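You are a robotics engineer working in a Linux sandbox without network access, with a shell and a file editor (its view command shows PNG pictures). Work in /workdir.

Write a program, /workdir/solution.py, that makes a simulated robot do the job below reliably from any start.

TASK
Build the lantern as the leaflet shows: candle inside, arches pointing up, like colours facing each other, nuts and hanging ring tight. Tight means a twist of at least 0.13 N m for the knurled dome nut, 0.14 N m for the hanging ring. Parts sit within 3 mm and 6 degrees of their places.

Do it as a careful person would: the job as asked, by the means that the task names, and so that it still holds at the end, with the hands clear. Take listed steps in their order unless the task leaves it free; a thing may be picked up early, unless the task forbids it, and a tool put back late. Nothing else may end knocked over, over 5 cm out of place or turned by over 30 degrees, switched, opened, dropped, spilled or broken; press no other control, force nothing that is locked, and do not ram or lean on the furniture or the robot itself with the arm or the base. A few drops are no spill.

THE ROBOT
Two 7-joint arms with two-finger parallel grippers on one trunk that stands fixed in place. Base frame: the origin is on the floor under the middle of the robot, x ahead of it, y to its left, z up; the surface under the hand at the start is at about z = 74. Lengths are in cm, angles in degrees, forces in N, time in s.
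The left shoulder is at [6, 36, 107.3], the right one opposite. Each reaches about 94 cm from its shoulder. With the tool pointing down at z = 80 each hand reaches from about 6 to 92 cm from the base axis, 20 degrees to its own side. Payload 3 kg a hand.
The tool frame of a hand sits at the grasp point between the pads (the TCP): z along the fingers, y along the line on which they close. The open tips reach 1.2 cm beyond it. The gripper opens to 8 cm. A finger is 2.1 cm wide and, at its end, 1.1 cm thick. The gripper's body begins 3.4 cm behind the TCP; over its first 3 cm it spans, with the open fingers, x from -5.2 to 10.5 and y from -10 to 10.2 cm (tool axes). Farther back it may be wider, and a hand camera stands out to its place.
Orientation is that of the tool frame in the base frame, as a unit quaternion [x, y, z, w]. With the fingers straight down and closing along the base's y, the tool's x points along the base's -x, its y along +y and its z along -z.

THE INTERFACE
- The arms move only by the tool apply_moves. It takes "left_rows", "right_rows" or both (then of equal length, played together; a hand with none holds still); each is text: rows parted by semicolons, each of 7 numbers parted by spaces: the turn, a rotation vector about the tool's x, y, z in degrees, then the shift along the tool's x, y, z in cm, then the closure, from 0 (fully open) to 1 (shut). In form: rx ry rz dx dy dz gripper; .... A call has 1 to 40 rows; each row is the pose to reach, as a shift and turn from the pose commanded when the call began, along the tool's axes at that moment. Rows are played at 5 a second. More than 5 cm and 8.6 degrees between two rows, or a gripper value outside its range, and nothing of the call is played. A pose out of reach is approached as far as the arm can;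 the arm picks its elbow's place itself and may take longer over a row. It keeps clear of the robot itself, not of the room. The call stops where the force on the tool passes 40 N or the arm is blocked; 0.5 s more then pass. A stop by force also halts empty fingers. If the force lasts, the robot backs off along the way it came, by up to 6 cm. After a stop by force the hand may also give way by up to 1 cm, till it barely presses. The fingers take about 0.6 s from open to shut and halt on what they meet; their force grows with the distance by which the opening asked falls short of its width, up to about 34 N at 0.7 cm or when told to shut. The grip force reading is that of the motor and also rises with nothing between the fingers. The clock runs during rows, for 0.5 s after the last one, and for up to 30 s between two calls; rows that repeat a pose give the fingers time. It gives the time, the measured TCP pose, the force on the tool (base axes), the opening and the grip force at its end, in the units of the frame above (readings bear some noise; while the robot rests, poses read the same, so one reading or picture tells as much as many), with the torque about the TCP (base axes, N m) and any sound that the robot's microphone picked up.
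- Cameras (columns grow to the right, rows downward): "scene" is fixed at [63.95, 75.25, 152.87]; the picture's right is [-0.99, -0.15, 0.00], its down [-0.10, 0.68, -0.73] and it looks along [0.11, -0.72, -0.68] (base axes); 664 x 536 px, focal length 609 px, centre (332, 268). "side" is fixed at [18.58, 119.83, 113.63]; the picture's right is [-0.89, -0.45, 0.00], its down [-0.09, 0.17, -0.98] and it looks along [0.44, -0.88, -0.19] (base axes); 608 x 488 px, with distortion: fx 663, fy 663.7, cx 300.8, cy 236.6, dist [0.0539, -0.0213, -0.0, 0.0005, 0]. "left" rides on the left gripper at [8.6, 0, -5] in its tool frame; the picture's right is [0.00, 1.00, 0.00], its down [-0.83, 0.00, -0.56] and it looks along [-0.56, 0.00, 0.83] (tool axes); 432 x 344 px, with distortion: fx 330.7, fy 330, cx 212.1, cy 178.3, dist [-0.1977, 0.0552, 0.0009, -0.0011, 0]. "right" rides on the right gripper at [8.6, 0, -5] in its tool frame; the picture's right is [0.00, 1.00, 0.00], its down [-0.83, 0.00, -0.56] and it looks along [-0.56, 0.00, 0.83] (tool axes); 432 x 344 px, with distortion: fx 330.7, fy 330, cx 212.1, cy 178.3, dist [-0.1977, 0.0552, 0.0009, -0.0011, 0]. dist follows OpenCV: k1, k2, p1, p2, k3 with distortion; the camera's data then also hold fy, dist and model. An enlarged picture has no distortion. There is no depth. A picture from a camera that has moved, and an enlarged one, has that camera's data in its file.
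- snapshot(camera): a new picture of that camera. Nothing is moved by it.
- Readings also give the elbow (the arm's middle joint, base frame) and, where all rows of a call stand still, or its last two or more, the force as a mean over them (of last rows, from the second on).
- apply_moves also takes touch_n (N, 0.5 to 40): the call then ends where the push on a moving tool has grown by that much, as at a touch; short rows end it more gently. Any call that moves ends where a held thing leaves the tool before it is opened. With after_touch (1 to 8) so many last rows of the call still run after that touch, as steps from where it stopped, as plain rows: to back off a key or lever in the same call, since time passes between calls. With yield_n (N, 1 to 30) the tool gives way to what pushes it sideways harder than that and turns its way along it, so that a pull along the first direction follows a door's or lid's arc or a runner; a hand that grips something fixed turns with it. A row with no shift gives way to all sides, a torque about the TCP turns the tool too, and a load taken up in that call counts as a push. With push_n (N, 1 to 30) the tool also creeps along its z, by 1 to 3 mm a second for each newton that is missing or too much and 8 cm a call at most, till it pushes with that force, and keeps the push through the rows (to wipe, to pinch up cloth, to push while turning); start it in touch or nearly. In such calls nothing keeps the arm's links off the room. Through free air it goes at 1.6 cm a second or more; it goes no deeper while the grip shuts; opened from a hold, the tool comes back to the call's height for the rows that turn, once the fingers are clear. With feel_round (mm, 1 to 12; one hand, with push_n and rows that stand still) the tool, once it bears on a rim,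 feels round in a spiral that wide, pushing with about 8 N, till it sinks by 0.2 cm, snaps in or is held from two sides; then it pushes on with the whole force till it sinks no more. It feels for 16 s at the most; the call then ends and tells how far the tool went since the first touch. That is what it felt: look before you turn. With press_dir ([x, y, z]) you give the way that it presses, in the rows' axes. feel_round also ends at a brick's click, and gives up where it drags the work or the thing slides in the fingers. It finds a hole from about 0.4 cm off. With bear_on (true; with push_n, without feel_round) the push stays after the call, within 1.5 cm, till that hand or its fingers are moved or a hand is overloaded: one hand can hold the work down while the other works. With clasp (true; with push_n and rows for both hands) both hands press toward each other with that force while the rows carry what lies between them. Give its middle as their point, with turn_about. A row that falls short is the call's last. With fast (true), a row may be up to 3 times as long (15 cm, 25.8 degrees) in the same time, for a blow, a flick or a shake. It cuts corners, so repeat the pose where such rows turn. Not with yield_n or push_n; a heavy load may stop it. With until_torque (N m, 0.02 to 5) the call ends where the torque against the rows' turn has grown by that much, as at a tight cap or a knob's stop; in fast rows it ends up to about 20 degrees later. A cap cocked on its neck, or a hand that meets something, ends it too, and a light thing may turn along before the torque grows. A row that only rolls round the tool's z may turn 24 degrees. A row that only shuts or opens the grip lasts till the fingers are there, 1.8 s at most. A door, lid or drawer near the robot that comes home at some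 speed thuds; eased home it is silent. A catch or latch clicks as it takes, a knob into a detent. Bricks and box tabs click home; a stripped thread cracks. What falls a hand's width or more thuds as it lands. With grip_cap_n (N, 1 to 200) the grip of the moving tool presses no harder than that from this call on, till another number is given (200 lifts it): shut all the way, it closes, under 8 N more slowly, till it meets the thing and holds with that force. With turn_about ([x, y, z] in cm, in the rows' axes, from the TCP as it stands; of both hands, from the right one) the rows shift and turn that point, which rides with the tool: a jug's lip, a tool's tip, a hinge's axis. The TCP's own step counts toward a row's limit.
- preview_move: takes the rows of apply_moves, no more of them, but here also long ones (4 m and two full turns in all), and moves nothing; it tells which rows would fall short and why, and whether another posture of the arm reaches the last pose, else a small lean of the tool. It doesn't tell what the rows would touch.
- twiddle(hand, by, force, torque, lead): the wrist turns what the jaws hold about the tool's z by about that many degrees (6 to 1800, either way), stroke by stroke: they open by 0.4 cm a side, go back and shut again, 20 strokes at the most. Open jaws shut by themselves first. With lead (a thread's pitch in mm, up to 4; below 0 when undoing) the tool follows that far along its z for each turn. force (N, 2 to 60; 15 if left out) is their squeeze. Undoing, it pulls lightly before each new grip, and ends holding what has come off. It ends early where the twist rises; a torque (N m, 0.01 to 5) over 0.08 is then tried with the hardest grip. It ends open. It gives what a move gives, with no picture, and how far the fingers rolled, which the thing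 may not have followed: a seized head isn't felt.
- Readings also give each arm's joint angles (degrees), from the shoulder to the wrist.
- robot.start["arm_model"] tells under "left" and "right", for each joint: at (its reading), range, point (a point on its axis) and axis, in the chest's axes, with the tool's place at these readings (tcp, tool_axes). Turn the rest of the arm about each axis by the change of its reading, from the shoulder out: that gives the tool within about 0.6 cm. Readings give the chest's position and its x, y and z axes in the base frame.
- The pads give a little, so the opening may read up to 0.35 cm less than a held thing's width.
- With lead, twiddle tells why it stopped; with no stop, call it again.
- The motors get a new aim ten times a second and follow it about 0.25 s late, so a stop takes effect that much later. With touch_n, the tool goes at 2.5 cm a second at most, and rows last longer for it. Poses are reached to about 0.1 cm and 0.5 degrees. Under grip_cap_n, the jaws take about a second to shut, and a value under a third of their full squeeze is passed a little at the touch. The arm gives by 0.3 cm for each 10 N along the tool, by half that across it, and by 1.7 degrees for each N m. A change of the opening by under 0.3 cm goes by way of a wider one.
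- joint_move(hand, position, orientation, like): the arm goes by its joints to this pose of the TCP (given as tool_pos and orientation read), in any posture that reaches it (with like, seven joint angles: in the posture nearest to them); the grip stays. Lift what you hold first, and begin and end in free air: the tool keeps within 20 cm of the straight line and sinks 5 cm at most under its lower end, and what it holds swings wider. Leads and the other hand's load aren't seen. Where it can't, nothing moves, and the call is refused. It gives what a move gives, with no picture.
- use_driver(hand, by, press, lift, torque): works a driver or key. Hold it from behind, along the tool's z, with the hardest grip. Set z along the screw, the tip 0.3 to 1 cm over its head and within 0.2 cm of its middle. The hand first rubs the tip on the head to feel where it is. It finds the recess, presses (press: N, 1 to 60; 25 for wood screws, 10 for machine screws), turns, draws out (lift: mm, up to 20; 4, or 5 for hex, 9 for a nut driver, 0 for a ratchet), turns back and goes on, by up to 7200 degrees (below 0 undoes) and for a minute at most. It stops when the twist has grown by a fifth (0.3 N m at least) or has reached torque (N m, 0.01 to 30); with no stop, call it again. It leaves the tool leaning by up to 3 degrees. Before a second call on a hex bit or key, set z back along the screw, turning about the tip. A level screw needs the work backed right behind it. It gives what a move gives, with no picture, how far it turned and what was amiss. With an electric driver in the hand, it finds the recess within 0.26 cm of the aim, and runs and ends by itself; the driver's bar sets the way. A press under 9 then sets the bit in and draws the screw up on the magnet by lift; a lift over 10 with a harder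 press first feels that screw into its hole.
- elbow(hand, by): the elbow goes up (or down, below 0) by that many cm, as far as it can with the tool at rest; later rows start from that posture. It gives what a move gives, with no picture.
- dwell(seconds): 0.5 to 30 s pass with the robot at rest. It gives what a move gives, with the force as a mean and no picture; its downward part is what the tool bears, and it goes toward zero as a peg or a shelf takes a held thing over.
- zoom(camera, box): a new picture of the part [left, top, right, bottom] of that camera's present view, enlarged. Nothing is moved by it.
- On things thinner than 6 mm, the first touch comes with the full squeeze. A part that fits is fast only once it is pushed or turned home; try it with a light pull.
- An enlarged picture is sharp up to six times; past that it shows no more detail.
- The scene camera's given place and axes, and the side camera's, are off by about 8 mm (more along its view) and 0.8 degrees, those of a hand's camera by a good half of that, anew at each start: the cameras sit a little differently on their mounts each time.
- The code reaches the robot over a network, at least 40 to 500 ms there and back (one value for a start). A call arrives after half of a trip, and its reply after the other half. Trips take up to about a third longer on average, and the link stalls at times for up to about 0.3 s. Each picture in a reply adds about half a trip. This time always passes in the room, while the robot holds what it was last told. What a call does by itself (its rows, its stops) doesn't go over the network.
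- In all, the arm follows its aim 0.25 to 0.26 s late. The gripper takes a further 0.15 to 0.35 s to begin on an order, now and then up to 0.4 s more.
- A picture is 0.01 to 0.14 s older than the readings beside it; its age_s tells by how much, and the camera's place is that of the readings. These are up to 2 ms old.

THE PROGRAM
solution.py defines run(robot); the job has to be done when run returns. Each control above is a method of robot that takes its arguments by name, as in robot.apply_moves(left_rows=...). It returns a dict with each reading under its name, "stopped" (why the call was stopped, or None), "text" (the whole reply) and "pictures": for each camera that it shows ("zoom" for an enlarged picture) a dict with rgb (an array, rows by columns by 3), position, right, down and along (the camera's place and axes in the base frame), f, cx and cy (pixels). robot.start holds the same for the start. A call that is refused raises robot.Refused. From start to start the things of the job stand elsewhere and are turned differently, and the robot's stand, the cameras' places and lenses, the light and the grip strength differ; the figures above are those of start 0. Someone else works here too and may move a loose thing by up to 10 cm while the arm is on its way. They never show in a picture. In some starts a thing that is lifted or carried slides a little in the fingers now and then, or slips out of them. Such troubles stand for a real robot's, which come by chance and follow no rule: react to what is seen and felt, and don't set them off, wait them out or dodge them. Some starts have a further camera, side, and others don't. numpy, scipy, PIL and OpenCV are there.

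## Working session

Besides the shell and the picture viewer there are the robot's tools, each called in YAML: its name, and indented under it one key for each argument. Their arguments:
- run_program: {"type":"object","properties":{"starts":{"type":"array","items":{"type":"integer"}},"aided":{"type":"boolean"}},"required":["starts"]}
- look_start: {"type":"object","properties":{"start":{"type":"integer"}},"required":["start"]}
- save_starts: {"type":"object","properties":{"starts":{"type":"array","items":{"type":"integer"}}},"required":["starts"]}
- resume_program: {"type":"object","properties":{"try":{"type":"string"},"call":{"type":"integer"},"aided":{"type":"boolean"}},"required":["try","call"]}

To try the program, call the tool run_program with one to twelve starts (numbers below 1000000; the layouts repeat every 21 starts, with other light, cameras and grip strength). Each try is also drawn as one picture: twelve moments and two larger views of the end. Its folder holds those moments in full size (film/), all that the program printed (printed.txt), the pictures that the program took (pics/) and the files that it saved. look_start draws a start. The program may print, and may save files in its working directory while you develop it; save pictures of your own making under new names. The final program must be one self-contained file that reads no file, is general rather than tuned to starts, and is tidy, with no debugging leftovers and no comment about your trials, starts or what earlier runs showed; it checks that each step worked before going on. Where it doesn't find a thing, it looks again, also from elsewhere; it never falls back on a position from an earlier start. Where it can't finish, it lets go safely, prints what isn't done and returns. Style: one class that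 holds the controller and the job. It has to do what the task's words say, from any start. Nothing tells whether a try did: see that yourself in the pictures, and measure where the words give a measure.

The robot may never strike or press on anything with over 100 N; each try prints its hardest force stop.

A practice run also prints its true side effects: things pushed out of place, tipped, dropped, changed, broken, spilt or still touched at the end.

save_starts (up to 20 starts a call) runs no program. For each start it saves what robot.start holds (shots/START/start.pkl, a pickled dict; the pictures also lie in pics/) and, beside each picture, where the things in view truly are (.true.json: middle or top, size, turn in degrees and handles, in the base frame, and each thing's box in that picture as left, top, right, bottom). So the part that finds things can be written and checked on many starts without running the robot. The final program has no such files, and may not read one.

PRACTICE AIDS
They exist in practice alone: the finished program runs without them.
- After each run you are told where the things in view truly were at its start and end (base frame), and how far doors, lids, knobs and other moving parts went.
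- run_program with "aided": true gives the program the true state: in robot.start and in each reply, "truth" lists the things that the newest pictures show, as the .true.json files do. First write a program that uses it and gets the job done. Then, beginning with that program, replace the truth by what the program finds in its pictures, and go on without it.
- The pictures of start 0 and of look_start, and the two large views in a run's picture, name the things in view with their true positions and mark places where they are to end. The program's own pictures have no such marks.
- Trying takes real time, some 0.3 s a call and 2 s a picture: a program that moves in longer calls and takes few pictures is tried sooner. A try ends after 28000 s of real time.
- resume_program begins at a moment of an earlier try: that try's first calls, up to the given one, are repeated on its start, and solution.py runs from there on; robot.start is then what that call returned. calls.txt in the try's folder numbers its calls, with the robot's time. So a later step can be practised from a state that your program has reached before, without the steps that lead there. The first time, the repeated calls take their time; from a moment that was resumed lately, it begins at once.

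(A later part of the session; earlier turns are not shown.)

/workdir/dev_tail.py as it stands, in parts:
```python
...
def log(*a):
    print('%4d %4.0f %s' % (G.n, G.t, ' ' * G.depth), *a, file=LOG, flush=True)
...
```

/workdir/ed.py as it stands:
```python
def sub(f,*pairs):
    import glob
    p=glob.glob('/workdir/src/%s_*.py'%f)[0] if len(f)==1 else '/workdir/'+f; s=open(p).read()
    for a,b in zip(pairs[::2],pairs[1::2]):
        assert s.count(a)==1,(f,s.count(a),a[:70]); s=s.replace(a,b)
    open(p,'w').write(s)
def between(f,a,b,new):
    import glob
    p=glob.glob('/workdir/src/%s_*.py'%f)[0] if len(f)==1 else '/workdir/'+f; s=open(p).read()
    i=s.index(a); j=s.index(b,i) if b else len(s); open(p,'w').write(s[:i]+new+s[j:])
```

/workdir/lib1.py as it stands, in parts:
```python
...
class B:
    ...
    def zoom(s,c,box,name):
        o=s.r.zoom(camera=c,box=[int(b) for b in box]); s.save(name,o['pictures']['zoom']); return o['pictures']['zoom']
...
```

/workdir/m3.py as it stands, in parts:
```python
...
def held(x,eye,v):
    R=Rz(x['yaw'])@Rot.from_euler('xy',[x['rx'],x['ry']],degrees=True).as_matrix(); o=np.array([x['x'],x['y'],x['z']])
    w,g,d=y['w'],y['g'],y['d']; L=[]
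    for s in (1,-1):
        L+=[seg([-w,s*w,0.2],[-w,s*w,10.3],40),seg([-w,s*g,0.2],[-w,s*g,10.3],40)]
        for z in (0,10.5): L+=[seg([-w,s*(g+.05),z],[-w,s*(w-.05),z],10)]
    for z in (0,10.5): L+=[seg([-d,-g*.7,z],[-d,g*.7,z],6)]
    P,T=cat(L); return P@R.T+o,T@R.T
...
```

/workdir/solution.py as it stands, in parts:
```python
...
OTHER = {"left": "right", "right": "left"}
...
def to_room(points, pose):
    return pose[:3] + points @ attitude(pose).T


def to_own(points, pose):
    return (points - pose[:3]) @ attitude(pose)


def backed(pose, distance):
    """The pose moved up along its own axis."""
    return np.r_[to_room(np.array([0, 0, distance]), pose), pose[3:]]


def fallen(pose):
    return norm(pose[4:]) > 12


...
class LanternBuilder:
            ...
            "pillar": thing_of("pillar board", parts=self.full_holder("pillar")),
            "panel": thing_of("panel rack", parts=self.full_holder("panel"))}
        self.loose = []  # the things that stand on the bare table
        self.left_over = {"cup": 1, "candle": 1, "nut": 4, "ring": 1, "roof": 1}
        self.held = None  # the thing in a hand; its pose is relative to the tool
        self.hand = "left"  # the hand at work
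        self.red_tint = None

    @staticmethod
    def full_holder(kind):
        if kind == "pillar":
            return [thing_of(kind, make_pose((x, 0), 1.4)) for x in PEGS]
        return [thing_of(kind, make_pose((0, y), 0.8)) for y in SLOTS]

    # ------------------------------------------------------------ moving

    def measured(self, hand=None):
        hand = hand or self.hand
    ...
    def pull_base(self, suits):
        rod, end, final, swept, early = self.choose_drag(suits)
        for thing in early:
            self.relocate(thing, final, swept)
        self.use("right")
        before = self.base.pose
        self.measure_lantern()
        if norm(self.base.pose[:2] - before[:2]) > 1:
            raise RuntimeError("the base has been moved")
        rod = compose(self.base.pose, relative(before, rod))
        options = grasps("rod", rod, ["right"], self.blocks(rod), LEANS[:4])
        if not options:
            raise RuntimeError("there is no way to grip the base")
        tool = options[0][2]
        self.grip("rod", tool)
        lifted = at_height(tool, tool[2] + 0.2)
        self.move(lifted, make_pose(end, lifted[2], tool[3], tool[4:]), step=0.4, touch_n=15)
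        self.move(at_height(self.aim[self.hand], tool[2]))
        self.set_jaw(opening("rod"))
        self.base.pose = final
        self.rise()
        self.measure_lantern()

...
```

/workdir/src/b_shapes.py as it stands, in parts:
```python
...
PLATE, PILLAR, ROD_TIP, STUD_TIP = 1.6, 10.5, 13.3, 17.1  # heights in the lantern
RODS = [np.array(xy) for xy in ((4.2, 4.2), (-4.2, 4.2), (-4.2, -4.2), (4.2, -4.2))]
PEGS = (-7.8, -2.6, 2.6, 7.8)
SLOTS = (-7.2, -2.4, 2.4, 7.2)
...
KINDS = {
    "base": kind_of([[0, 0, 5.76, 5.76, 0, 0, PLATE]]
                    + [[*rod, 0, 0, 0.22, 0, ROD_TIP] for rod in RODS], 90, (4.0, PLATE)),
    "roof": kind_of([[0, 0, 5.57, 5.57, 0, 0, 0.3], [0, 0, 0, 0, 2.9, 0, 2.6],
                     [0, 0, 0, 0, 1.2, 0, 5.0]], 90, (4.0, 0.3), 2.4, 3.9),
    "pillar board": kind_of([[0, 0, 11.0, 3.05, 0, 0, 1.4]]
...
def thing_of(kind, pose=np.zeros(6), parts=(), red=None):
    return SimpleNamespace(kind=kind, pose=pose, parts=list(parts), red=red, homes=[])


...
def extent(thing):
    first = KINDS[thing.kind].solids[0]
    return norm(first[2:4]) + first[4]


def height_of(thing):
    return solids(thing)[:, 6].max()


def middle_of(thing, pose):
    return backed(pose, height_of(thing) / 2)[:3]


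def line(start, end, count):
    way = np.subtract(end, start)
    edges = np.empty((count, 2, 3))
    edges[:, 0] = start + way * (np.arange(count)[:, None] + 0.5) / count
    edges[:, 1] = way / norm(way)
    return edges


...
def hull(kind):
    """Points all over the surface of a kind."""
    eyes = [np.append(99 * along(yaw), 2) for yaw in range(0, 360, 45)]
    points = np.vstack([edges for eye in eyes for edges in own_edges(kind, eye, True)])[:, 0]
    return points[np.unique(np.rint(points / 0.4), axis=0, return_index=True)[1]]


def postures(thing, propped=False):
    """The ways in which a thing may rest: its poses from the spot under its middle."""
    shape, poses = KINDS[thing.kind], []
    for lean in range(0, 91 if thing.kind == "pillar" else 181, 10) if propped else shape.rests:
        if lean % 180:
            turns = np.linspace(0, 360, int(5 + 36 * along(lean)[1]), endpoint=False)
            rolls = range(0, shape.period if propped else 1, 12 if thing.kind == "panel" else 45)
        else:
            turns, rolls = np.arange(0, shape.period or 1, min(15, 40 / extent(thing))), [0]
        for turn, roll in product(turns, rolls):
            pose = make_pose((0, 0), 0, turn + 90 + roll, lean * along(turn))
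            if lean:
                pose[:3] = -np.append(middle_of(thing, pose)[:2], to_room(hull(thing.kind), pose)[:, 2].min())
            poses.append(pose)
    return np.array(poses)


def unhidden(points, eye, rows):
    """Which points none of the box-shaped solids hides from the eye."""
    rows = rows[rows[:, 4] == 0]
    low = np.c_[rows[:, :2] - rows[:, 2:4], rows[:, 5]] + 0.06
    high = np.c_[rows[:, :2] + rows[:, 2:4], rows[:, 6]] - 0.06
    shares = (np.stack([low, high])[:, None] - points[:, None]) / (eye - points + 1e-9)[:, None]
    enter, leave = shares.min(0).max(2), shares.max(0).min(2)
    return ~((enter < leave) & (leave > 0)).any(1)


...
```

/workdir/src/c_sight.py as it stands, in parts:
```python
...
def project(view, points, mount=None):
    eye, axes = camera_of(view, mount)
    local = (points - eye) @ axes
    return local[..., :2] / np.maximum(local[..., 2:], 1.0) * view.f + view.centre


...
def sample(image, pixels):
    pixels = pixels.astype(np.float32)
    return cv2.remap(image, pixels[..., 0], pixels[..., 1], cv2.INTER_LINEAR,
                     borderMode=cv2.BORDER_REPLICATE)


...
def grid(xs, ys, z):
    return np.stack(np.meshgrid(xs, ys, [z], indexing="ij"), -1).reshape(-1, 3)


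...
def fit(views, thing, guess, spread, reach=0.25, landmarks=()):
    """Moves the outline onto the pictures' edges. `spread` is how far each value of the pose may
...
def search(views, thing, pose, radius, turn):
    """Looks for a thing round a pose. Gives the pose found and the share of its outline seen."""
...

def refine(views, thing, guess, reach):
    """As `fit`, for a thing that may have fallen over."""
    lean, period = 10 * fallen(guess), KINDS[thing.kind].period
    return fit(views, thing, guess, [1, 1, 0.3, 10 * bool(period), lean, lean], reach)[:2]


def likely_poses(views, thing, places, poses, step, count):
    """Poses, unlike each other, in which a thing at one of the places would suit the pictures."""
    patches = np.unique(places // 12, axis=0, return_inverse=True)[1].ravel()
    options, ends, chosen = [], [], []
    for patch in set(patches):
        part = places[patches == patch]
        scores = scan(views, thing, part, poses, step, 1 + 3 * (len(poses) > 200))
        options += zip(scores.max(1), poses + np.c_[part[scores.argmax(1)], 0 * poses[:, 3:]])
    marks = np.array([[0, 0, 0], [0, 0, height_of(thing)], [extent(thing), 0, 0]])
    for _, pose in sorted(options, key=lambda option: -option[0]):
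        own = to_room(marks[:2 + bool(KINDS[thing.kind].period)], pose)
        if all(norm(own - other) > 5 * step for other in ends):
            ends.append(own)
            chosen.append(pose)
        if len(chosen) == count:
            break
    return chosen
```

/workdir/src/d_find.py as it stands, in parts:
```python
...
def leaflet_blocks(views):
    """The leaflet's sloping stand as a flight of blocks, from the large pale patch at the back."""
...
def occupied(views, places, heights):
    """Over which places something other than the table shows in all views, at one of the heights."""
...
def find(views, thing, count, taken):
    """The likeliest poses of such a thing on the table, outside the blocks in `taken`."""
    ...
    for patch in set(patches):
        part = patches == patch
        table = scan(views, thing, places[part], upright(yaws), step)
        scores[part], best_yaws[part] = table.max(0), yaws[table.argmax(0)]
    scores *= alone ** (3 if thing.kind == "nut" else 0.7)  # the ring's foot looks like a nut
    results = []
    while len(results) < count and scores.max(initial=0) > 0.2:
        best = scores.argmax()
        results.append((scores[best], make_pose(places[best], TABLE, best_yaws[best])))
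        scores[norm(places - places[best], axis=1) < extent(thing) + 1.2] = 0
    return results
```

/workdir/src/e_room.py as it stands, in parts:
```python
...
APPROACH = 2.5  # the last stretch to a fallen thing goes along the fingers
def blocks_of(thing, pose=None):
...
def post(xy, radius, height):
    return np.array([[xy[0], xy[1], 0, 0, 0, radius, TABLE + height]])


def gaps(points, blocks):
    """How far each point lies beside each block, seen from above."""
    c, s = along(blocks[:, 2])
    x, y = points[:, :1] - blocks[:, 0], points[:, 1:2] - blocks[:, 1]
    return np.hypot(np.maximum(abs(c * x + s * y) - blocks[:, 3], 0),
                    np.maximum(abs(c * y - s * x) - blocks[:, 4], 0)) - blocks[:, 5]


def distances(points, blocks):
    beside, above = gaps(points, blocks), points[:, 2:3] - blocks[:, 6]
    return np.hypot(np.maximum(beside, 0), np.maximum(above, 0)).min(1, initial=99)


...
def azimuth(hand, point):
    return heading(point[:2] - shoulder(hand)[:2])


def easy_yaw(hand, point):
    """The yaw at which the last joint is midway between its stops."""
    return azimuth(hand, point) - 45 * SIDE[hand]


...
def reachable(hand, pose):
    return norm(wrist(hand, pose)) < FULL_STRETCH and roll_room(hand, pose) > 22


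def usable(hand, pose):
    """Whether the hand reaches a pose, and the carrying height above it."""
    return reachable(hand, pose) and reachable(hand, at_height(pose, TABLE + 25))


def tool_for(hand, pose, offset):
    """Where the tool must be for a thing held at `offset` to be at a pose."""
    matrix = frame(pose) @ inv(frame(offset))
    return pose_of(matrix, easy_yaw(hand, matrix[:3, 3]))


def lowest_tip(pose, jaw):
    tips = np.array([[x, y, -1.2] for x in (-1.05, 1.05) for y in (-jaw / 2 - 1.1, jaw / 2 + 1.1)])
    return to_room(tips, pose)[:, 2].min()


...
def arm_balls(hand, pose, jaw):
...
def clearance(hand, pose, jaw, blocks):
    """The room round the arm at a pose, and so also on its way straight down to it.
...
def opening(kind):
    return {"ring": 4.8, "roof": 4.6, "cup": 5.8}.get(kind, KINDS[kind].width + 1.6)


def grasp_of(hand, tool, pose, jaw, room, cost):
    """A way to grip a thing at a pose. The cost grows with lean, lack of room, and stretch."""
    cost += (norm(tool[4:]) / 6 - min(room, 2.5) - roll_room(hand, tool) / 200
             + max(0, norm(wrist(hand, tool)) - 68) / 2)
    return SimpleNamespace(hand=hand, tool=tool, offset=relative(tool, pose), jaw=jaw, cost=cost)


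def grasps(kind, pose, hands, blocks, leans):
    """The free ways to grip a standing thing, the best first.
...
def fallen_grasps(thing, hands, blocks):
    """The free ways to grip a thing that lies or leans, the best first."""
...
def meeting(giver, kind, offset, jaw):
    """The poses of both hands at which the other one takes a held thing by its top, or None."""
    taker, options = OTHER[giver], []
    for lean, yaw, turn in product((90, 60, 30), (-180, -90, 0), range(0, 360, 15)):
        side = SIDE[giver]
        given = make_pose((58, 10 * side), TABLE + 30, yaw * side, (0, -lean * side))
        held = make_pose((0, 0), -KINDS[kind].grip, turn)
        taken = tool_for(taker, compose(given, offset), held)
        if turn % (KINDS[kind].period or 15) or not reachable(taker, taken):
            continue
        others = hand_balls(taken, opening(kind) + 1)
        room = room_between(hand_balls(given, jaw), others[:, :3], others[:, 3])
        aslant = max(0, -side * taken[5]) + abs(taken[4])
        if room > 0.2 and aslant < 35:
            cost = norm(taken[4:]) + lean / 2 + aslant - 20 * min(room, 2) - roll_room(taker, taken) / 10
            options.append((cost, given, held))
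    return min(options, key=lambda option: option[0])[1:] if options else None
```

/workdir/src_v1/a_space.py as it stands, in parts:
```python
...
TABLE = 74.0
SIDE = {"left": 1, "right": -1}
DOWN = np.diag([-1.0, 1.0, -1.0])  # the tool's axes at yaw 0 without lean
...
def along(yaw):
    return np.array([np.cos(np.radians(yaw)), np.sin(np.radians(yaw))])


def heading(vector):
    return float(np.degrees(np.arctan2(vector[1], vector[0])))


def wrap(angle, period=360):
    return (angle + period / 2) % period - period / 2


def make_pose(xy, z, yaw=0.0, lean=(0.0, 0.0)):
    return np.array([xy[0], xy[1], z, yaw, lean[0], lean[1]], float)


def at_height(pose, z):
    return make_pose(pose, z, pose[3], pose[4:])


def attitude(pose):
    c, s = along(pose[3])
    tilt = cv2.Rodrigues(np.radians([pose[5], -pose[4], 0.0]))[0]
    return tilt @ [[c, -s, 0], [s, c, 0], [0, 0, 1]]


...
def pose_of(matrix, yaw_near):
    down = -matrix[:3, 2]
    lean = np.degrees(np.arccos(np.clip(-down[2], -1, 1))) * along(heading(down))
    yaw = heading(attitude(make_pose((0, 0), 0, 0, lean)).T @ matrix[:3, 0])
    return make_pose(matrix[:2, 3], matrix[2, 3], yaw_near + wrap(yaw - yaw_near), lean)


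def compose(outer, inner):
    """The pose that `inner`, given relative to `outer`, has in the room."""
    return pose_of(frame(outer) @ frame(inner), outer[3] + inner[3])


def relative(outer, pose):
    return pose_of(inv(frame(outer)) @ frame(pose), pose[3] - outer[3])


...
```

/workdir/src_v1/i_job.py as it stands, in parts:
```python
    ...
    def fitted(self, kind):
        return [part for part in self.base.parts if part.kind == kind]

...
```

```bash
cd /workdir; python3 - <<'E'
from ed import *
sub('a','    return norm(pose[4:]) > 12\n','    return norm(pose[4:]) > 2\n')
sub('b','''    return SimpleNamespace(kind=kind, pose=pose, parts=list(parts), red=red, homes=[])
''','''    """homes: poses at which to look for it first if it is lost. jaw: the opening that frees it."""
    return SimpleNamespace(identity=object(), kind=kind, pose=pose, parts=list(parts), red=red,
                           homes=[], jaw=None)
''')
between('b','def postures(','def unhidden(','''def resting(thing, lean, turn, roll=0):
    """The pose of a thing that touches the ground at a lean, from the spot under its middle."""
    pose = make_pose((0, 0), 0, turn + 90 + roll, lean * along(turn))
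    if lean:
        pose[:3] = -np.append(middle_of(thing, pose)[:2], to_room(hull(thing.kind), pose)[:, 2].min())
    return pose


def postures(thing, propped=False):
    """The ways in which a thing may rest on the table, or lean on other things."""
    shape, poses = KINDS[thing.kind], []
    for lean in range(0, 91 if thing.kind == "pillar" else 181, 15) if propped else shape.rests:
        if lean % 180:
            turns = np.linspace(0, 360, int(4 + (22 if propped else 44) * along(lean)[1]), endpoint=False)
            rolls = range(0, (propped and shape.period) or 1, 15 if thing.kind == "panel" else 45)
        else:
            turns, rolls = np.arange(0, shape.period or 1, min(15, 40 / extent(thing))), [0]
        poses += [resting(thing, lean, turn, roll) for turn, roll in product(turns, rolls)]
    return np.array(poses)


''')
between('c','def refine(','def likely_poses(','''def refine(views, thing, guess, reach):
    """As `fit`, for a thing that may have fallen over."""
    turn = 10 * bool(KINDS[thing.kind].period)
    if fallen(guess):
        guess, seen, _ = fit(views, thing, guess, [1, 1, 0.5, turn, 10, 10], reach)
        if fallen(guess):
            return guess, seen
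    return fit(views, thing, make_pose(guess, guess[2], guess[3]), [1, 1, 0.2, turn, 0, 0], reach)[:2]


''')
sub('c','patches = np.unique(places // 12, axis=0, return_inverse=True)[1].ravel()','patches = np.unique((places - places.min(0)) // 22, axis=0, return_inverse=True)[1].ravel()')
sub('e','product((90, 60, 30), (-180, -90, 0), range(0, 360, 15))','product((90, 60, 30), (-90, 0, 90), range(0, 360, 15))')
E
cat > src/f_motion.py <<'E'

# ---------------------------------------------------------------- the controller and the job

CAMERA, SIGHT = np.array([8.6, 0, -5]), np.array([-0.5615, 0, 0.8275])  # in the tool's axes
CAMERA_AXES = np.c_[[0, 1, 0], np.cross(SIGHT, [0, 1, 0]), SIGHT]
PAD_EDGES = np.vstack([line([0.883, side * y0, z0], [0.883, side * y1, z1], count) @ DOWN
                       for side in (1, -1) for y0, z0, y1, z1, count in (
                           (4.928, 0.9, 4.937, -0.3, 14), (4.3, 1.05, 4.85, 1.05, 5),
                           (4.3, -0.455, 4.79, -0.455, 5))])  # of the open fingers
LEANS = (0, 7, 14, 21, 28, 34, 40)
LOOSE = ("cup", "candle", "nut", "ring", "roof")
FITTER = {"pillar": ["right"], "panel": ["left"], "nut": ["right"]}  # else either hand
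SEAT = {"cup": PLATE, "candle": PLATE + 0.25, "roof": PLATE + PILLAR, "nut": 12.5, "ring": 16.2}
DEEPEST = 9.2  # the least height of the tool between the rods
TIGHT = {"nut": 0.18, "ring": 0.2}  # N m, with a margin over what is asked


class LanternBuilder:
    """Any step that goes wrong raises RuntimeError; `insist` then finds what is lost and retries."""

    def __init__(self, robot):
        self.robot = robot
        self.now = dict(robot.start)
        self.aim = {hand: self.measured(hand) for hand in SIDE}
        self.jaw = {hand: 8.0 for hand in SIDE}
        self.mount = {hand: np.zeros(7) for hand in SIDE}
        self.eye = {}  # where each hand's camera is said to be, from the hand
        self.hand = "right"  # the hand at work
        self.held = None  # the thing in it; its pose is relative to the tool
        self.surveyor = None  # the hand that last measured the lantern
        self.leaflet = np.zeros((0, 7))
        self.base = thing_of("base")
        self.holder = {"pillar": thing_of("pillar board", parts=self.full_holder("pillar")),
                       "panel": thing_of("panel rack", parts=self.full_holder("panel"))}
        self.loose = []  # the things that stand or lie about
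        self.lost = [self.base, thing_of("roof"), *self.holder.values()]
        self.lost += [thing_of(kind) for kind in ("cup", "candle", *["nut"] * 4, "ring")]
        self.red_tint = None

    @staticmethod
    def full_holder(kind):
        if kind == "pillar":
            return [thing_of(kind, make_pose((x, 0), 1.4)) for x in PEGS]
        return [thing_of(kind, make_pose((0, y), 0.8)) for y in SLOTS]

    def lose(self, thing, how="is not where it was"):
        if thing is self.held:
            thing.pose, self.held = self.foot(), None
        if thing in self.loose:
            self.loose.remove(thing)
        self.lost.append(thing)
        raise RuntimeError("the %s %s" % (thing.kind, how))

    # ------------------------------------------------------------ moving

    def measured(self, hand=None):
        hand = hand or self.hand
        matrix = np.eye(4)
        matrix[:3, 3] = self.now[hand + "_tool_pos"]
        matrix[:3, :3] = Rotation.from_quat(self.now[hand + "_orientation"]).as_matrix() @ DOWN
        roll = SIDE[hand] * self.now[hand + "_joint angles"][6]
        return pose_of(matrix, azimuth(hand, matrix[:3, 3]) + roll)

    def foot(self):
        return compose(self.measured(), self.held.pose)

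    def gripping(self):
        return self.now[self.hand + "_width"] > 0.1

    def play(self, steps, **options):
        """Plays (pose, opening) steps. Tells whether the hand got through them unstopped."""
        hand, start = self.hand, self.aim[self.hand]
        axes = attitude(start) @ DOWN
        rows = [[*Rotation.from_matrix(axes.T @ attitude(pose) @ DOWN).as_rotvec(degrees=True),
                 *(axes.T @ (pose[:3] - start[:3])), 1 - jaw / 8] for pose, jaw in steps]
        text = "; ".join(" ".join("%.4f" % value for value in row) for row in rows)
        self.now.update(self.robot.apply_moves(**{hand + "_rows": text}, **options))
        through = not self.now["stopped"] and "out of reach" not in self.now["text"]
        self.jaw[hand] = steps[-1][1]
        self.aim[hand] = steps[-1][0].copy() if through and "push_n" not in options else self.measured()
        if self.held and (not self.gripping() or "left the tool" in self.now["text"]):
            self.lose(self.held, "slipped out of the fingers")
        return through

    def move(self, *poses, jaw=None, step=4.5, rest=0, **options):
        jaw = self.jaw[self.hand] if jaw is None else jaw
        path = [self.aim[self.hand]]
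        for end in poses:
            start = path[-1]
            turn = norm(end[3:] - start[3:]) * (1 + max(norm(start[4:]), norm(end[4:])) / 200)
            count = max(1, norm(end[:3] - start[:3]) / step, turn / 8.3)
            path += list(np.linspace(start, end, int(np.ceil(count)) + 1)[1:])
        steps = [(pose, jaw) for pose in path[1:] + path[-1:] * rest]
        size = 40 if np.ptp([pose[3] for pose in path]) < 170 else 20
        return all(self.play(steps[k:k + size], **options) for k in range(0, len(steps), size))

    def lower(self, z, step=0.5, touch=4):
        """Goes straight down to a height. Tells whether it got there without touching."""
        return self.move(at_height(self.aim[self.hand], z), step=step, touch_n=touch)

    def set_jaw(self, jaw, squeeze=200):
        self.play([(self.aim[self.hand], jaw)] * 2, grip_cap_n=squeeze)

    def safe_height(self, *poses):
        """A height of the tool at which hand and load pass over everything."""
        hang = 0
        for pose in poses:
            balls = arm_balls(self.hand, pose, 0)
            hang = max(hang, pose[2] - (balls[:, 2] - balls[:, 3]).min())
            if self.held:
                load = to_room(hull(self.held.kind), compose(pose, self.held.pose))
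                hang = max(hang, pose[2] - load[:, 2].min() + 0.3)
        tops = [blocks_of(thing)[:, 6].max() for thing in (self.base, *self.loose)]
        return max(TABLE + ROD_TIP, *tops) + hang + 1.3

    def rise(self):
        start = self.aim[self.hand]
        if start[2] < self.safe_height(start) - 0.1:
            if not self.move(at_height(start, self.safe_height(start)), step=3):
                raise RuntimeError("the hand was stopped on its way up")

    def travel(self, pose, jaw=None):
        """Goes up, across, and down to a pose in free air."""
        start = self.aim[self.hand]
        height = self.safe_height(*np.linspace(start, pose, 4))
        path = [at_height(end, height) for end in (start, pose) if end[2] < height - 0.1]
        if not self.move(*path, pose, jaw=jaw, rest=3):
            raise RuntimeError("the hand was stopped on its way")

    def use(self, hand):
        """Makes a hand the one at work, once the other is out of its way."""
        if hand != self.hand:
            self.park()
            self.hand = hand

    def park(self):
        self.travel(make_pose((50, 42 * SIDE[self.hand]), 108), jaw=8)

    def settle(self, pose):
        """Takes out what the arm misses a pose by, as seen at the foot of what it holds."""
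        foot = self.held.pose if self.held else np.zeros(6)
        for turn in range(5):
            actual = self.measured()
            miss = (compose(pose, foot) - compose(actual, foot))[:3]
            askew = norm(pose[3:] - actual[3:]) > 0.5 and turn < 2
            if norm(miss[:2]) < 0.03 and abs(miss[2]) < 0.08 and not askew:
                break
            self.aim[self.hand] = actual if askew else pose - np.r_[miss, 0, 0, 0]
            self.move(pose, rest=1)
        self.aim[self.hand] = pose.copy()

E
cat > src/g_look.py <<'E'
    # ------------------------------------------------------------ looking

    def things(self, apart_from=None):
        return [thing for thing in (self.base, *self.holder.values(), *self.loose)
                if thing is not apart_from]

    def blocks(self, apart_from=None):
        """All that stands in the room, but for one thing or one part of a thing."""
        rows = np.vstack([self.leaflet] + [blocks_of(thing) for thing in self.things(apart_from)])
        if apart_from is None or apart_from in self.things() + self.lost:
            return rows
        return rows[norm(rows[:, :2] - apart_from.pose[:2], axis=1) > 1]

    def picture(self, point, size):
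        """A view from where the hand stands, enlarged to `size` cm round a point."""
        for _ in range(3):
            before = self.measured()
            x, y, z = to_own(point[:3], before) @ DOWN - CAMERA
            depth = SIGHT[0] * x + SIGHT[2] * z
            ray = np.array([y, SIGHT[0] * z - SIGHT[2] * x]) / depth
            half = np.clip(165 * size / depth, 36, 216) * np.array([1, 344 / 432])
            middle = [214, 175] + 330 * ray * (1 - 0.17 * min(1, ray @ ray))
            middle = np.clip(middle, half, [432, 344] - half)
            box = [int(round(value)) for value in (*(middle - half), *(middle + half))]
            self.now.update(self.robot.zoom(camera=self.hand, box=box))
            if norm(self.measured()[:3] - before[:3]) < 0.06:
                break
        shot = self.now["pictures"]["zoom"]
        axes = np.array([shot["right"], shot["down"], shot["along"]], float).T
        return SimpleNamespace(
            rgb=np.asarray(shot["rgb"], np.float32), eye=np.array(shot["position"], float),
            axes=Rotation.from_matrix(axes).as_matrix(), up=np.array([0, 0, 1]), f=shot["f"],
            centre=np.array([shot["cx"], shot["cy"]]), mount=self.mount[self.hand],
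            tool=self.measured(), fields={}, whole=False, others=[])

    def in_hand(self, view, origin=np.zeros(6)):
        """A view in the axes of a pose that rides with the hand."""
        return SimpleNamespace(**dict(vars(view), eye=to_own(self.eye[self.hand], origin), whole=True,
                                      axes=attitude(origin).T @ DOWN @ CAMERA_AXES, up=np.zeros(3)))

    def look(self, point, size, yaw, distance=0, thing=None):
        """A view of a point from above all things, with the hand's yaw as near to `yaw` as can be.
        If it is meant for a thing, it is one in which that is hidden as little as can be."""
        hand, blocks = self.hand, self.blocks(thing)
        middle, options = easy_yaw(hand, point), []
        for turn, out in sorted(product(range(-180, 180, 15), range(0, 50, 6)),
                                key=lambda option: abs(option[0]) + 0.7 * option[1]):
            pose = make_pose(point, TABLE + 20, middle + wrap(yaw + turn - middle),
                             out * along(azimuth(hand, point)))
            ray, offset = (attitude(pose) @ DOWN @ way for way in (SIGHT, CAMERA))
            if ray[2] > -0.65:
                continue
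            length = max(distance, (self.safe_height(pose) + offset[2] - point[2]) / -ray[2])
            pose[:3] = point[:3] - length * ray - offset
            if reachable(hand, pose) and clearance(hand, pose, 8, self.leaflet) > 1.5:
                sight = point[:3] - np.arange(2, length, 0.5)[:, None] * ray
                options.append(((distances(sight, blocks) < 1.2).sum() if thing else 0, pose))
                if options[-1][0] == 0:
                    break
        if not options:
            raise RuntimeError("there is no place to look from")
        self.travel(min(options, key=lambda option: option[0])[1], jaw=None if self.held else 8)
        view = self.picture(point, size)
        view.whole, view.others = bool(thing), self.things(thing) if thing else []
        return view

    def overview(self, x, y):
        """A view of the table from straight above."""
        pose = make_pose((0, 0), 0, -180 * SIDE[self.hand], (34, 0))
        pose[:3] = [x, y * SIDE[self.hand], TABLE + 50] - attitude(pose) @ DOWN @ CAMERA
        self.travel(pose, jaw=8)
        return self.picture(np.array([x, y * SIDE[self.hand], TABLE]), 999)

    def calibrate(self, overview):
        """Finds out how the hand's camera sits, from views of the base and of its own fingers."""
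        hand, views = self.hand, [overview]
        self.leaflet = leaflet_blocks(views)
        found = find(views, self.base, 3, self.leaflet)
        if not found:
            raise RuntimeError("the base is not to be seen")
        poses = [max((search(views, self.base, pose, 0.6, 4) for pose in found),
                     key=lambda result: result[1] - abs(result[0][1]) / 100)[0]]
        for turn, aside, distance in ((-160, 5, 26), (-80, -5, 31), (0, 5, 31), (80, -5, 26)):
            yaw = azimuth(hand, poses[0]) + SIDE[hand] * turn
            point = np.append(poses[0][:2] + aside * along(yaw + 90), TABLE + 5)
            views.append(self.look(point, 999, yaw, distance))
            poses.append(search(views[-1:], self.base, poses[0], 2.4, 6)[0])
        corners = np.array([[*rod, z] for rod in RODS for z in (PLATE, 6)])

        def misfit(values):
            pose = make_pose(values, TABLE, values[2])
            return np.concatenate([5 * values[3:]] + [
                (project(view, to_room(corners, pose), np.append(values[3:], 0))
                 - project(view, to_room(corners, own))).ravel() for view, own in zip(views, poses)])

        values = least_squares(misfit, np.r_[poses[0][[0, 1, 3]], np.zeros(6)]).x
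        self.mount[hand][:6] = values[3:]
        self.eye[hand] = np.mean([to_own(view.eye, view.tool) for view in views], 0)
        _, seen, self.mount[hand][:] = fit(
            views, self.base, make_pose(values, TABLE, values[2]), [1, 1, 0, 5, 0, 0], 0.35,
            [(self.in_hand(view), PAD_EDGES) for view in views])
        if seen < 0.7:
            self.mount[hand][:] = 0
            raise RuntimeError("the views of the base do not agree")

    def found(self, thing, pose):
        if thing.parts:
            pose[3] = thing.pose[3] + wrap(pose[3] - thing.pose[3], KINDS[thing.kind].period)
        thing.pose = pose
        self.lost.remove(thing)
        if thing not in self.things():
            self.loose.append(thing)

    def survey(self, views):
        """Finds the things as they stand at first."""
        self.leaflet = leaflet_blocks(views)
        for kind in dict.fromkeys(thing.kind for thing in self.lost):
            wanted = [thing for thing in self.lost if thing.kind == kind]
            for thing, pose in zip(wanted, find(views, wanted[0], len(wanted), self.blocks())):
                self.found(thing, pose)

    def recognise(self, views, thing, point):
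        """How a lost thing stands, lies or leans near a point, or None."""
        blocks, small = self.blocks(thing), max(extent(thing), height_of(thing) / 2) < 3
        alike = [middle_of(part, compose(whole.pose, part.pose)) for whole in self.things()
                 for part in whole.parts if part.kind == thing.kind]
        alike += [middle_of(other, other.pose) for other in self.loose if other.kind == thing.kind]
        results = [refine(views, thing, home, 0.3) for home in thing.homes]
        for propped in (False, True)[:1 + (thing.kind in ("pillar", "panel", "candle", "ring"))]:
            step, radius = (1.0, 11) if propped and not small else (0.25 if small else 0.5, 20)
            span = np.arange(-radius, radius + step, step)
            places = grid(point[0] + span, point[1] + span, TABLE)
            places = places[(places[:, 0] > 53) & occupied(views, places, (0.3, 1, 2.5, 4, 5.5))]
            places = places[gaps(places, self.leaflet).min(1, initial=0) > -1]
            if propped:
                places = np.vstack([places, places + [0, 0, 1.3]])
            else:
                places = places[gaps(places, blocks).min(1) > 0.5]
            if len(places):
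                results += [refine(views, thing, pose, 2 * step) for pose in likely_poses(
                    views, thing, places, postures(thing, propped), step, 40 if propped else 8)]
            results = [(pose, seen) for pose, seen in results
                       if all(norm(middle_of(thing, pose) - other) > 1.2 for other in alike)]
            pose, seen = max(results, key=lambda result: result[1], default=(None, 0))
            if seen > 0.7:
                break
        return pose if seen > 0.5 else None

    def hunt(self, thing):
        """Looks for a lost thing: round the place where it last was, then farther off."""
        for shift in ((0, 0), (0, 22), (0, -22), (16, 0), (-12, 0)):
            point = np.append(np.clip(middle_of(thing, thing.pose)[:2] + shift, (61, -45), (84, 45)), TABLE + 2)
            if not self.held and point[1] * SIDE[self.hand] < -5:
                self.use(OTHER[self.hand])
            views = [self.look(point, 999, easy_yaw(self.hand, point) + turn, 36) for turn in (110, 0, -110)]
            for view in views:
                view.whole, view.others = True, self.things(thing)
            pose = self.recognise(views, thing, point)
            if pose is not None:
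                return self.found(thing, pose)
        raise RuntimeError("the %s is not to be found" % thing.kind)

    def locate(self, thing, yaw):
        """Measures from close by how a thing stands or lies."""
        pose, height = thing.pose, height_of(thing)
        point = middle_of(thing, pose)
        size = 7 + (max(2 * extent(thing), height) if fallen(pose) or height > 6 else 2 * extent(thing))
        yaws = yaw + np.copysign(80, easy_yaw(self.hand, point) - yaw), yaw
        views = [self.look(point, size, yaw, thing=thing) for yaw in yaws]
        results = [refine(views, thing, pose, 0.5)] if fallen(pose) or thing.kind not in LOOSE else []
        if thing.kind in LOOSE:
            turn = 90 if thing.kind == "ring" else 10 * bool(KINDS[thing.kind].period)
            results.append(search(views, thing, make_pose(point, TABLE, pose[3]), 1.5, turn))
            lying = [posture for posture in postures(thing) if fallen(posture)]
            span = np.arange(-2, 2.1, 0.25)
            if lying:
                results += [refine(views, thing, guess, 0.3) for guess in likely_poses(
                    views, thing, grid(point[0] + span, point[1] + span, TABLE), np.array(lying), 0.25, 3)]
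        pose, seen = max(results, key=lambda result: result[1] - 0.04 * fallen(result[0]))
        if seen < 0.5:
            self.lose(thing)
        thing.pose = pose if fallen(pose) or pose[2] > TABLE + 0.5 else at_height(pose, TABLE)

    def check_holder(self, kind):
        """Looks at a rack: where it stands, which of its places are filled, in which colour."""
        holder, point = self.holder[kind], self.holder[kind].pose[:3] + [0, 0, 7]
        yaws = [90, 0]
        if kind == "panel":
            middle = easy_yaw(self.hand, point)
            yaws = [middle + wrap(holder.pose[3] + 90 - middle, 180)]
        views = [self.look(point, 30, yaw, 32) for yaw in yaws]
        pose, seen = search(views, holder, holder.pose, 2.4, 8)
        if seen < 0.4:
            self.lose(holder)
        holder.pose, holder.parts, tints = at_height(pose, TABLE), [], []
        for part in self.full_holder(kind):
            expected = compose(holder.pose, part.pose)
            pose, seen = search(views, part, expected, 0.3, 3)
            if seen > 0.55:
                part.pose = relative(holder.pose, at_height(pose, expected[2]))
                holder.parts.append(part)
                pane = to_room(grid(np.linspace(-1, 1, 7), [0], 7.0), pose)
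                red, green, _ = sample(views[0].rgb, project(views[0], pane)[None])[0].mean(0)
                tints.append(np.log(red / green))
        if kind == "panel":
            if self.red_tint is None and len(tints) < 4:
                raise RuntimeError("not all four panels are to be seen")
            self.red_tint = np.median(tints) if self.red_tint is None else self.red_tint
            for part, tint in zip(holder.parts, tints):
                part.red = tint > self.red_tint

    def measure_lantern(self):
        """Measures the lantern's place from two sides, and that of its pillars. Gives the views."""
        base, middle = self.base, easy_yaw(self.hand, self.base.pose)
        yaw = np.clip(self.aim[self.hand][3], middle - 120, middle + 120)
        point = base.pose[:3] + [0, 0, 7 + 5 * bool(self.fitted("roof"))]
        views = [self.look(point, 27, turned, 27) for turned in (yaw, yaw + np.copysign(90, middle - yaw))]
        pose, seen = search(views, base, base.pose, 2.4, 15)
        if seen < 0.5:
            self.lose(base)
        base.pose, self.surveyor = at_height(pose, TABLE), self.hand
        for pillar in [] if self.fitted("roof") else self.fitted("pillar"):
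            self.shows(views, pillar)
        return views

    def shows(self, views, part):
        """Measures a part of the lantern anew. Tells whether it is there, within its play."""
        expected = compose(self.base.pose, part.pose)
        pose, seen = search(views, part, expected, 0.3, 8 * bool(KINDS[part.kind].period))
        if seen < 0.5 or norm(pose[:3] - expected[:3]) > 0.3:
            return False
        part.pose = relative(self.base.pose, at_height(pose, expected[2]))
        return True

    def inspect_held(self, doubt=1):
        """Measures how the held thing sits in the fingers: it may have slid down or swung."""
        thing = self.held
        origin = thing.pose * [1, 1, 1, 0, 1, 1]
        view = self.in_hand(self.picture(middle_of(thing, self.foot()), 1.5 * extent(thing) + height_of(thing) + 2), origin)
        swing = {"nut": 0, "cup": 0}.get(thing.kind, 0.5) * doubt
        spread = [0.07 * doubt, 0.02, 0.5, 2 * (thing.kind == "roof"), swing, swing / 4]
        pose, seen, _ = max((fit([view], thing, make_pose((0, 0), -slid, thing.pose[3]), spread, 0.15 + 0.05 * doubt)
                             for slid in (0, 0.4, 0.8)), key=lambda result: result[1] + 0.05 * result[0][2])
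        if seen > 0.45:
            thing.pose = compose(origin, pose)

E
cat > src/h_handle.py <<'E'
    # ------------------------------------------------------------ picking up and putting down

    def placing(self, hand, kind, offset, jaw, target, blocks):
        """The best of the like-looking poses of a target for a thing held at `offset`, or None."""
        in_lantern = norm(target[:2] - self.base.pose[:2]) < 7
        turns = np.arange(0, 360, KINDS[kind].period or 15)
        if in_lantern and not KINDS[kind].period:
            turns = offset[3] + np.arange(0, 360, 180 if kind == "nut" else 90)
        options = []
        for turn in turns if abs(norm(offset[4:]) - norm(target[4:])) < 48 else []:
            pose = target + [0, 0, 0, turn, 0, 0]
            tool = tool_for(hand, pose, offset)
            if norm(tool[4:]) < 48 and lowest_tip(tool, 0) > TABLE - 0.1 and usable(hand, tool):
                room = clearance(hand, tool, jaw, blocks)
                if room > 0.7 or (in_lantern and kind in ("cup", "candle")):
                    options.append((grasp_of(hand, tool, pose, jaw, room, 0).cost, pose))
        return min(options, key=lambda option: option[0])[1] if options else None

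    def plan(self, thing, targets, hands, leans):
        """A grasp with which a thing gets to one of the targets, and that target; or None.
        A fallen thing other than a nut gets there by way of the other hand."""
        blocks = self.blocks(thing)
        if fallen(thing.pose):
            options = fallen_grasps(thing, hands, blocks)
        else:
            options = grasps(thing.kind, thing.pose, hands, blocks, leans)[:12]
        for grasp in options:
            grasp.passed = fallen(thing.pose) and fallen(grasp.offset) and thing.kind != "nut"
            if grasp.passed and meeting(grasp.hand, thing.kind, grasp.offset, grasp.jaw):
                return grasp, targets[0]
            for target in [] if grasp.passed else targets:
                if self.placing(grasp.hand, thing.kind, grasp.offset, grasp.jaw, target, blocks) is not None:
                    return grasp, target
        return None

    def pick(self, thing, targets, hands, leans):
        """Looks at a thing from close by, grips it, and lifts it clear of all others. Gives the
        target that it can be brought to, or None if it is better left for now."""
        plan = self.plan(thing, targets, hands, leans)
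        if plan and thing in self.loose:
            self.use(plan[0].hand)
            self.locate(thing, plan[0].tool[3])
            plan = self.plan(thing, targets, [self.hand], leans)
        if not plan:
            return None
        grasp, target = plan
        if not self.grip(thing, grasp):
            self.rise()
            if thing in self.loose:
                self.lose(thing, "was not gripped")
            raise RuntimeError("the %s was not gripped" % thing.kind)
        offset = grasp.offset.copy()
        if not fallen(thing.pose):
            offset = relative(self.measured(), thing.pose)
            offset[[1, 5]] = 0  # the fingers centre it and set it square
            if thing.kind in ("pillar", "panel", "ring"):
                offset[3] -= wrap(offset[3], 90)
        for holder in self.holder.values():
            holder.parts = [part for part in holder.parts
                            if norm(compose(holder.pose, part.pose)[:3] - thing.pose[:3]) > 1.5]
        if thing in self.loose:
            self.loose.remove(thing)
        self.held, thing.homes, thing.pose, thing.jaw = thing, [thing.pose], offset, grasp.jaw
        self.rise()
        if grasp.passed:
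            self.hand_over()
        return target

    def grip(self, thing, grasp):
        """Comes down on a thing and shuts the fingers. Tells whether they hold it."""
        tool = grasp.tool
        near = backed(tool, APPROACH) if fallen(thing.pose) else at_height(tool, tool[2] + 3)
        self.travel(at_height(near, max(near[2], self.safe_height(near))), jaw=grasp.jaw)
        if self.aim[self.hand][2] > near[2] + 0.5 and not self.lower(near[2], step=2):
            return False
        self.settle(at_height(near, self.aim[self.hand][2]))
        low = lowest_tip(tool, grasp.jaw) < TABLE + 0.15
        end = at_height(tool, tool[2] + 0.5 * low)
        if not self.move(end, step=0.5, touch_n=4):
            return False
        self.settle(end)
        if low:
            self.lower(tool[2] - 0.4, 0.05, 2)
            self.move(at_height(tool, self.measured()[2] + 0.05))
            grasp.offset = relative(self.measured(), compose(tool, grasp.offset))
        self.set_jaw(0, KINDS[thing.kind].squeeze)
        width = self.now[self.hand + "_width"]
        if self.gripping() and width < grasp.jaw - 0.4 and (thing.kind == "ring" or width > grasp.jaw - 2.3):
            return True
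        self.set_jaw(grasp.jaw)
        return False

    def hand_over(self):
        """Passes the held thing to the other hand, which takes it by its top."""
        giver, taker, thing = self.hand, OTHER[self.hand], self.held
        poses = meeting(giver, thing.kind, thing.pose, thing.jaw)
        if not poses:
            raise RuntimeError("the %s cannot be passed on" % thing.kind)
        self.travel(poses[0])
        self.inspect_held(4)
        taken = tool_for(taker, self.foot(), poses[1])
        self.hand, self.held = taker, None
        try:
            self.travel(backed(taken, 6), jaw=opening(thing.kind) + 1)
            if self.move(taken, step=0.5, touch_n=4):
                self.set_jaw(0, KINDS[thing.kind].squeeze)
            if not (self.jaw[taker] == 0 and self.gripping()):
                self.set_jaw(opening(thing.kind) + 1)
                self.move(backed(taken, 12))
                self.park()
                raise RuntimeError("the other hand missed the %s" % thing.kind)
        except RuntimeError:
            self.hand, self.held = giver, thing
            raise
        self.hand = giver
        self.set_jaw(thing.jaw)
        self.move(backed(self.aim[giver], 12), step=2)
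        self.park()
        self.hand, self.held, thing.pose, thing.jaw = taker, thing, poses[1], opening(thing.kind)
        self.inspect_held(4)

    def hover(self, target, above, exact=True):
        """Brings the held thing over a target. Gives the tool's pose for it to be at the target."""
        thing = self.held
        pose = self.placing(self.hand, thing.kind, thing.pose, thing.jaw, target, self.blocks())
        if pose is None:
            raise RuntimeError("the %s cannot be brought to its place" % thing.kind)
        tool = tool_for(self.hand, pose, thing.pose)
        self.travel(at_height(tool, max(self.safe_height(tool), tool[2] + above)))
        if exact:
            self.inspect_held()
            tool = tool_for(self.hand, pose, thing.pose)
            self.move(at_height(tool, self.aim[self.hand][2]))
        if self.aim[self.hand][2] > tool[2] + above + 0.1 and not self.lower(tool[2] + above, 1.5):
            raise RuntimeError("the %s met something on its way down" % thing.kind)
        if exact:
            self.settle(at_height(tool, tool[2] + above))
        return tool

    def let_go(self):
        """Opens and leaves upwards. Gives the thing, with its pose in the room."""
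        thing, pose, self.held = self.held, self.foot(), None
        thing.pose = pose
        self.set_jaw(thing.jaw)
        self.rise()
        return thing

    def put_down(self, spot):
        self.lower(self.hover(spot, 1.2, False)[2] - 0.8, 0.1, 2.5)
        self.loose.append(self.held)
        thing = self.let_go()
        if norm(spot[4:]) < 45:
            thing.pose = make_pose(thing.pose, TABLE, thing.pose[3])

    def set_aside(self):
        """Puts the held thing down on the table, where it is handy."""
        thing = thing_of(self.held.kind, self.foot())
        for spot in islice(self.spots(thing, self.base.pose), 200):
            if self.placing(self.hand, thing.kind, self.held.pose, self.held.jaw, spot, self.blocks()) is not None:
                return self.put_down(spot)
        raise RuntimeError("there is no room to put the %s down" % thing.kind)

    # ------------------------------------------------------------ making room

    def blocks_later(self, thing, base, built):
        """What will stand round a thing once the base is at a pose, bare or built upon."""
        first = [kind for kind in ("cup", "candle") if kind != thing.kind and thing.kind != "cup"]
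        others = [other for other in self.loose if other is not thing and other.kind not in first]
        lantern = [post(base, 8.2, 14.5), post(base, 1.5, STUD_TIP)] if built else [
            blocks_of(thing_of("base"), base) + [0, 0, 0, 0, 0, 0.6, 0]]
        return np.vstack([self.leaflet] + lantern
                         + [blocks_of(other) for other in [*self.holder.values(), *others]])

    def handy(self, thing, pose, base, spare):
        """Whether a thing at a pose can be gripped from straight above when it is needed."""
        blocks = self.blocks_later(thing, base, thing.kind not in ("cup", "candle"))
        return not fallen(pose) and any(
            all(grasps(thing.kind, pose + np.r_[out * along(azimuth(hand, pose)), 0, 0, 0, 0],
                       [hand], blocks, [0]) for out in (spare, 0))
            for hand in FITTER.get(thing.kind, SIDE))

    def spots(self, thing, base, keep_free=np.zeros((0, 7))):
        """Free places on the table where a thing is handy, the nearest first."""
        places = grid(np.arange(61, 80, 2.0), np.arange(-44, 45, 2.0), TABLE)
        blocks = np.vstack([self.blocks(thing), keep_free, post(base, 11, 0)])
        places = places[gaps(places, blocks).min(1) > extent(thing) + 3]
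        for place in sorted(places, key=lambda place: norm(place[:2] - thing.pose[:2])):
            for turn in (0, 30, -30, 60, -60, 90) if thing.kind == "ring" else (0,):
                spot = make_pose(place, TABLE, heading(place[:2] - base[:2]) + turn)
                if all(self.handy(thing, spot + [0, 0, 0, error, 0, 0], base, 3)
                       for error in ((8, -8) if thing.kind == "ring" else (0,))):
                    yield spot

    def relocate(self, thing, base, keep_free=np.zeros((0, 7))):
        """Moves a loose thing to where it is handy, with a leaning hand if need be. A fallen nut
        is stood on its rim, from where it rights itself; or first laid with its top this way."""
        spots = list(islice(self.spots(thing, base, keep_free), 60))
        choices = [spots]
        if fallen(thing.pose) and thing.kind == "nut":
            choices = [[np.r_[spot[:3], 0, 0, 0] + resting(thing, lean, turn)
                        for spot in spots[::4] for turn in turns]
                       for lean, turns in ((20, range(0, 360, 45)), (88, (0, 45, -45)))]
        for targets in choices:
            if self.plan(thing, targets, SIDE, LEANS):
                spot = self.pick(thing, targets, SIDE, LEANS)
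                if spot is not None:
                    self.set_aside() if not fallen(self.held.pose) else self.put_down(spot)
                return
        raise RuntimeError("the %s cannot be brought within easy reach" % thing.kind)

    def movable(self, thing, base=None):
        """Whether there is any grip on a thing, now or with the bare base at a pose."""
        blocks = self.blocks(thing) if base is None else self.blocks_later(thing, base, False)
        if fallen(thing.pose):
            return bool(fallen_grasps(thing, SIDE, blocks))
        return any(grasps(thing.kind, thing.pose, SIDE, blocks, [lean]) for lean in LEANS)

E
python3 - <<'E'
s=open('/workdir/src_v1/h_handle.py').read()
s=s[s.index('    @staticmethod\n    def within_reach'):]
open('/workdir/src/h_handle.py','a').write(s.rstrip('\n')+'\n\n')
from ed import *
sub('h','''        for thing in early:
            self.relocate(thing, final, swept)
''','''        for thing in early:
            before = thing.pose
            self.relocate(thing, final, swept)
            if norm(thing.pose[:2] - before[:2]) < 1:
                raise RuntimeError("the %s is still in the way" % thing.kind)
''','''        rod = compose(self.base.pose, relative(before, rod))
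        options = grasps("rod", rod, ["right"], self.blocks(rod), LEANS[:4])
        if not options:
            raise RuntimeError("there is no way to grip the base")
        tool = options[0][2]
        self.grip("rod", tool)
''','''        rod = thing_of("rod", compose(self.base.pose, relative(before, rod)))
        options = grasps("rod", rod.pose, ["right"], self.blocks(rod), LEANS[:4])
        if not (options and self.grip(rod, options[0])):
            raise RuntimeError("the base was not gripped")
        tool = options[0].tool
''')
sub('h','''                if spot is not None:
                    self.set_aside() if not fallen(self.held.pose) else self.put_down(spot)
                return
''','''                if spot is not None:
                    self.put_down(spot)
                return
''')
sub('d','results.append((scores[best], make_pose(places[best], TABLE, best_yaws[best])))','results.append(make_pose(places[best], TABLE, best_yaws[best]))')
E
```

```text
(no output)
```

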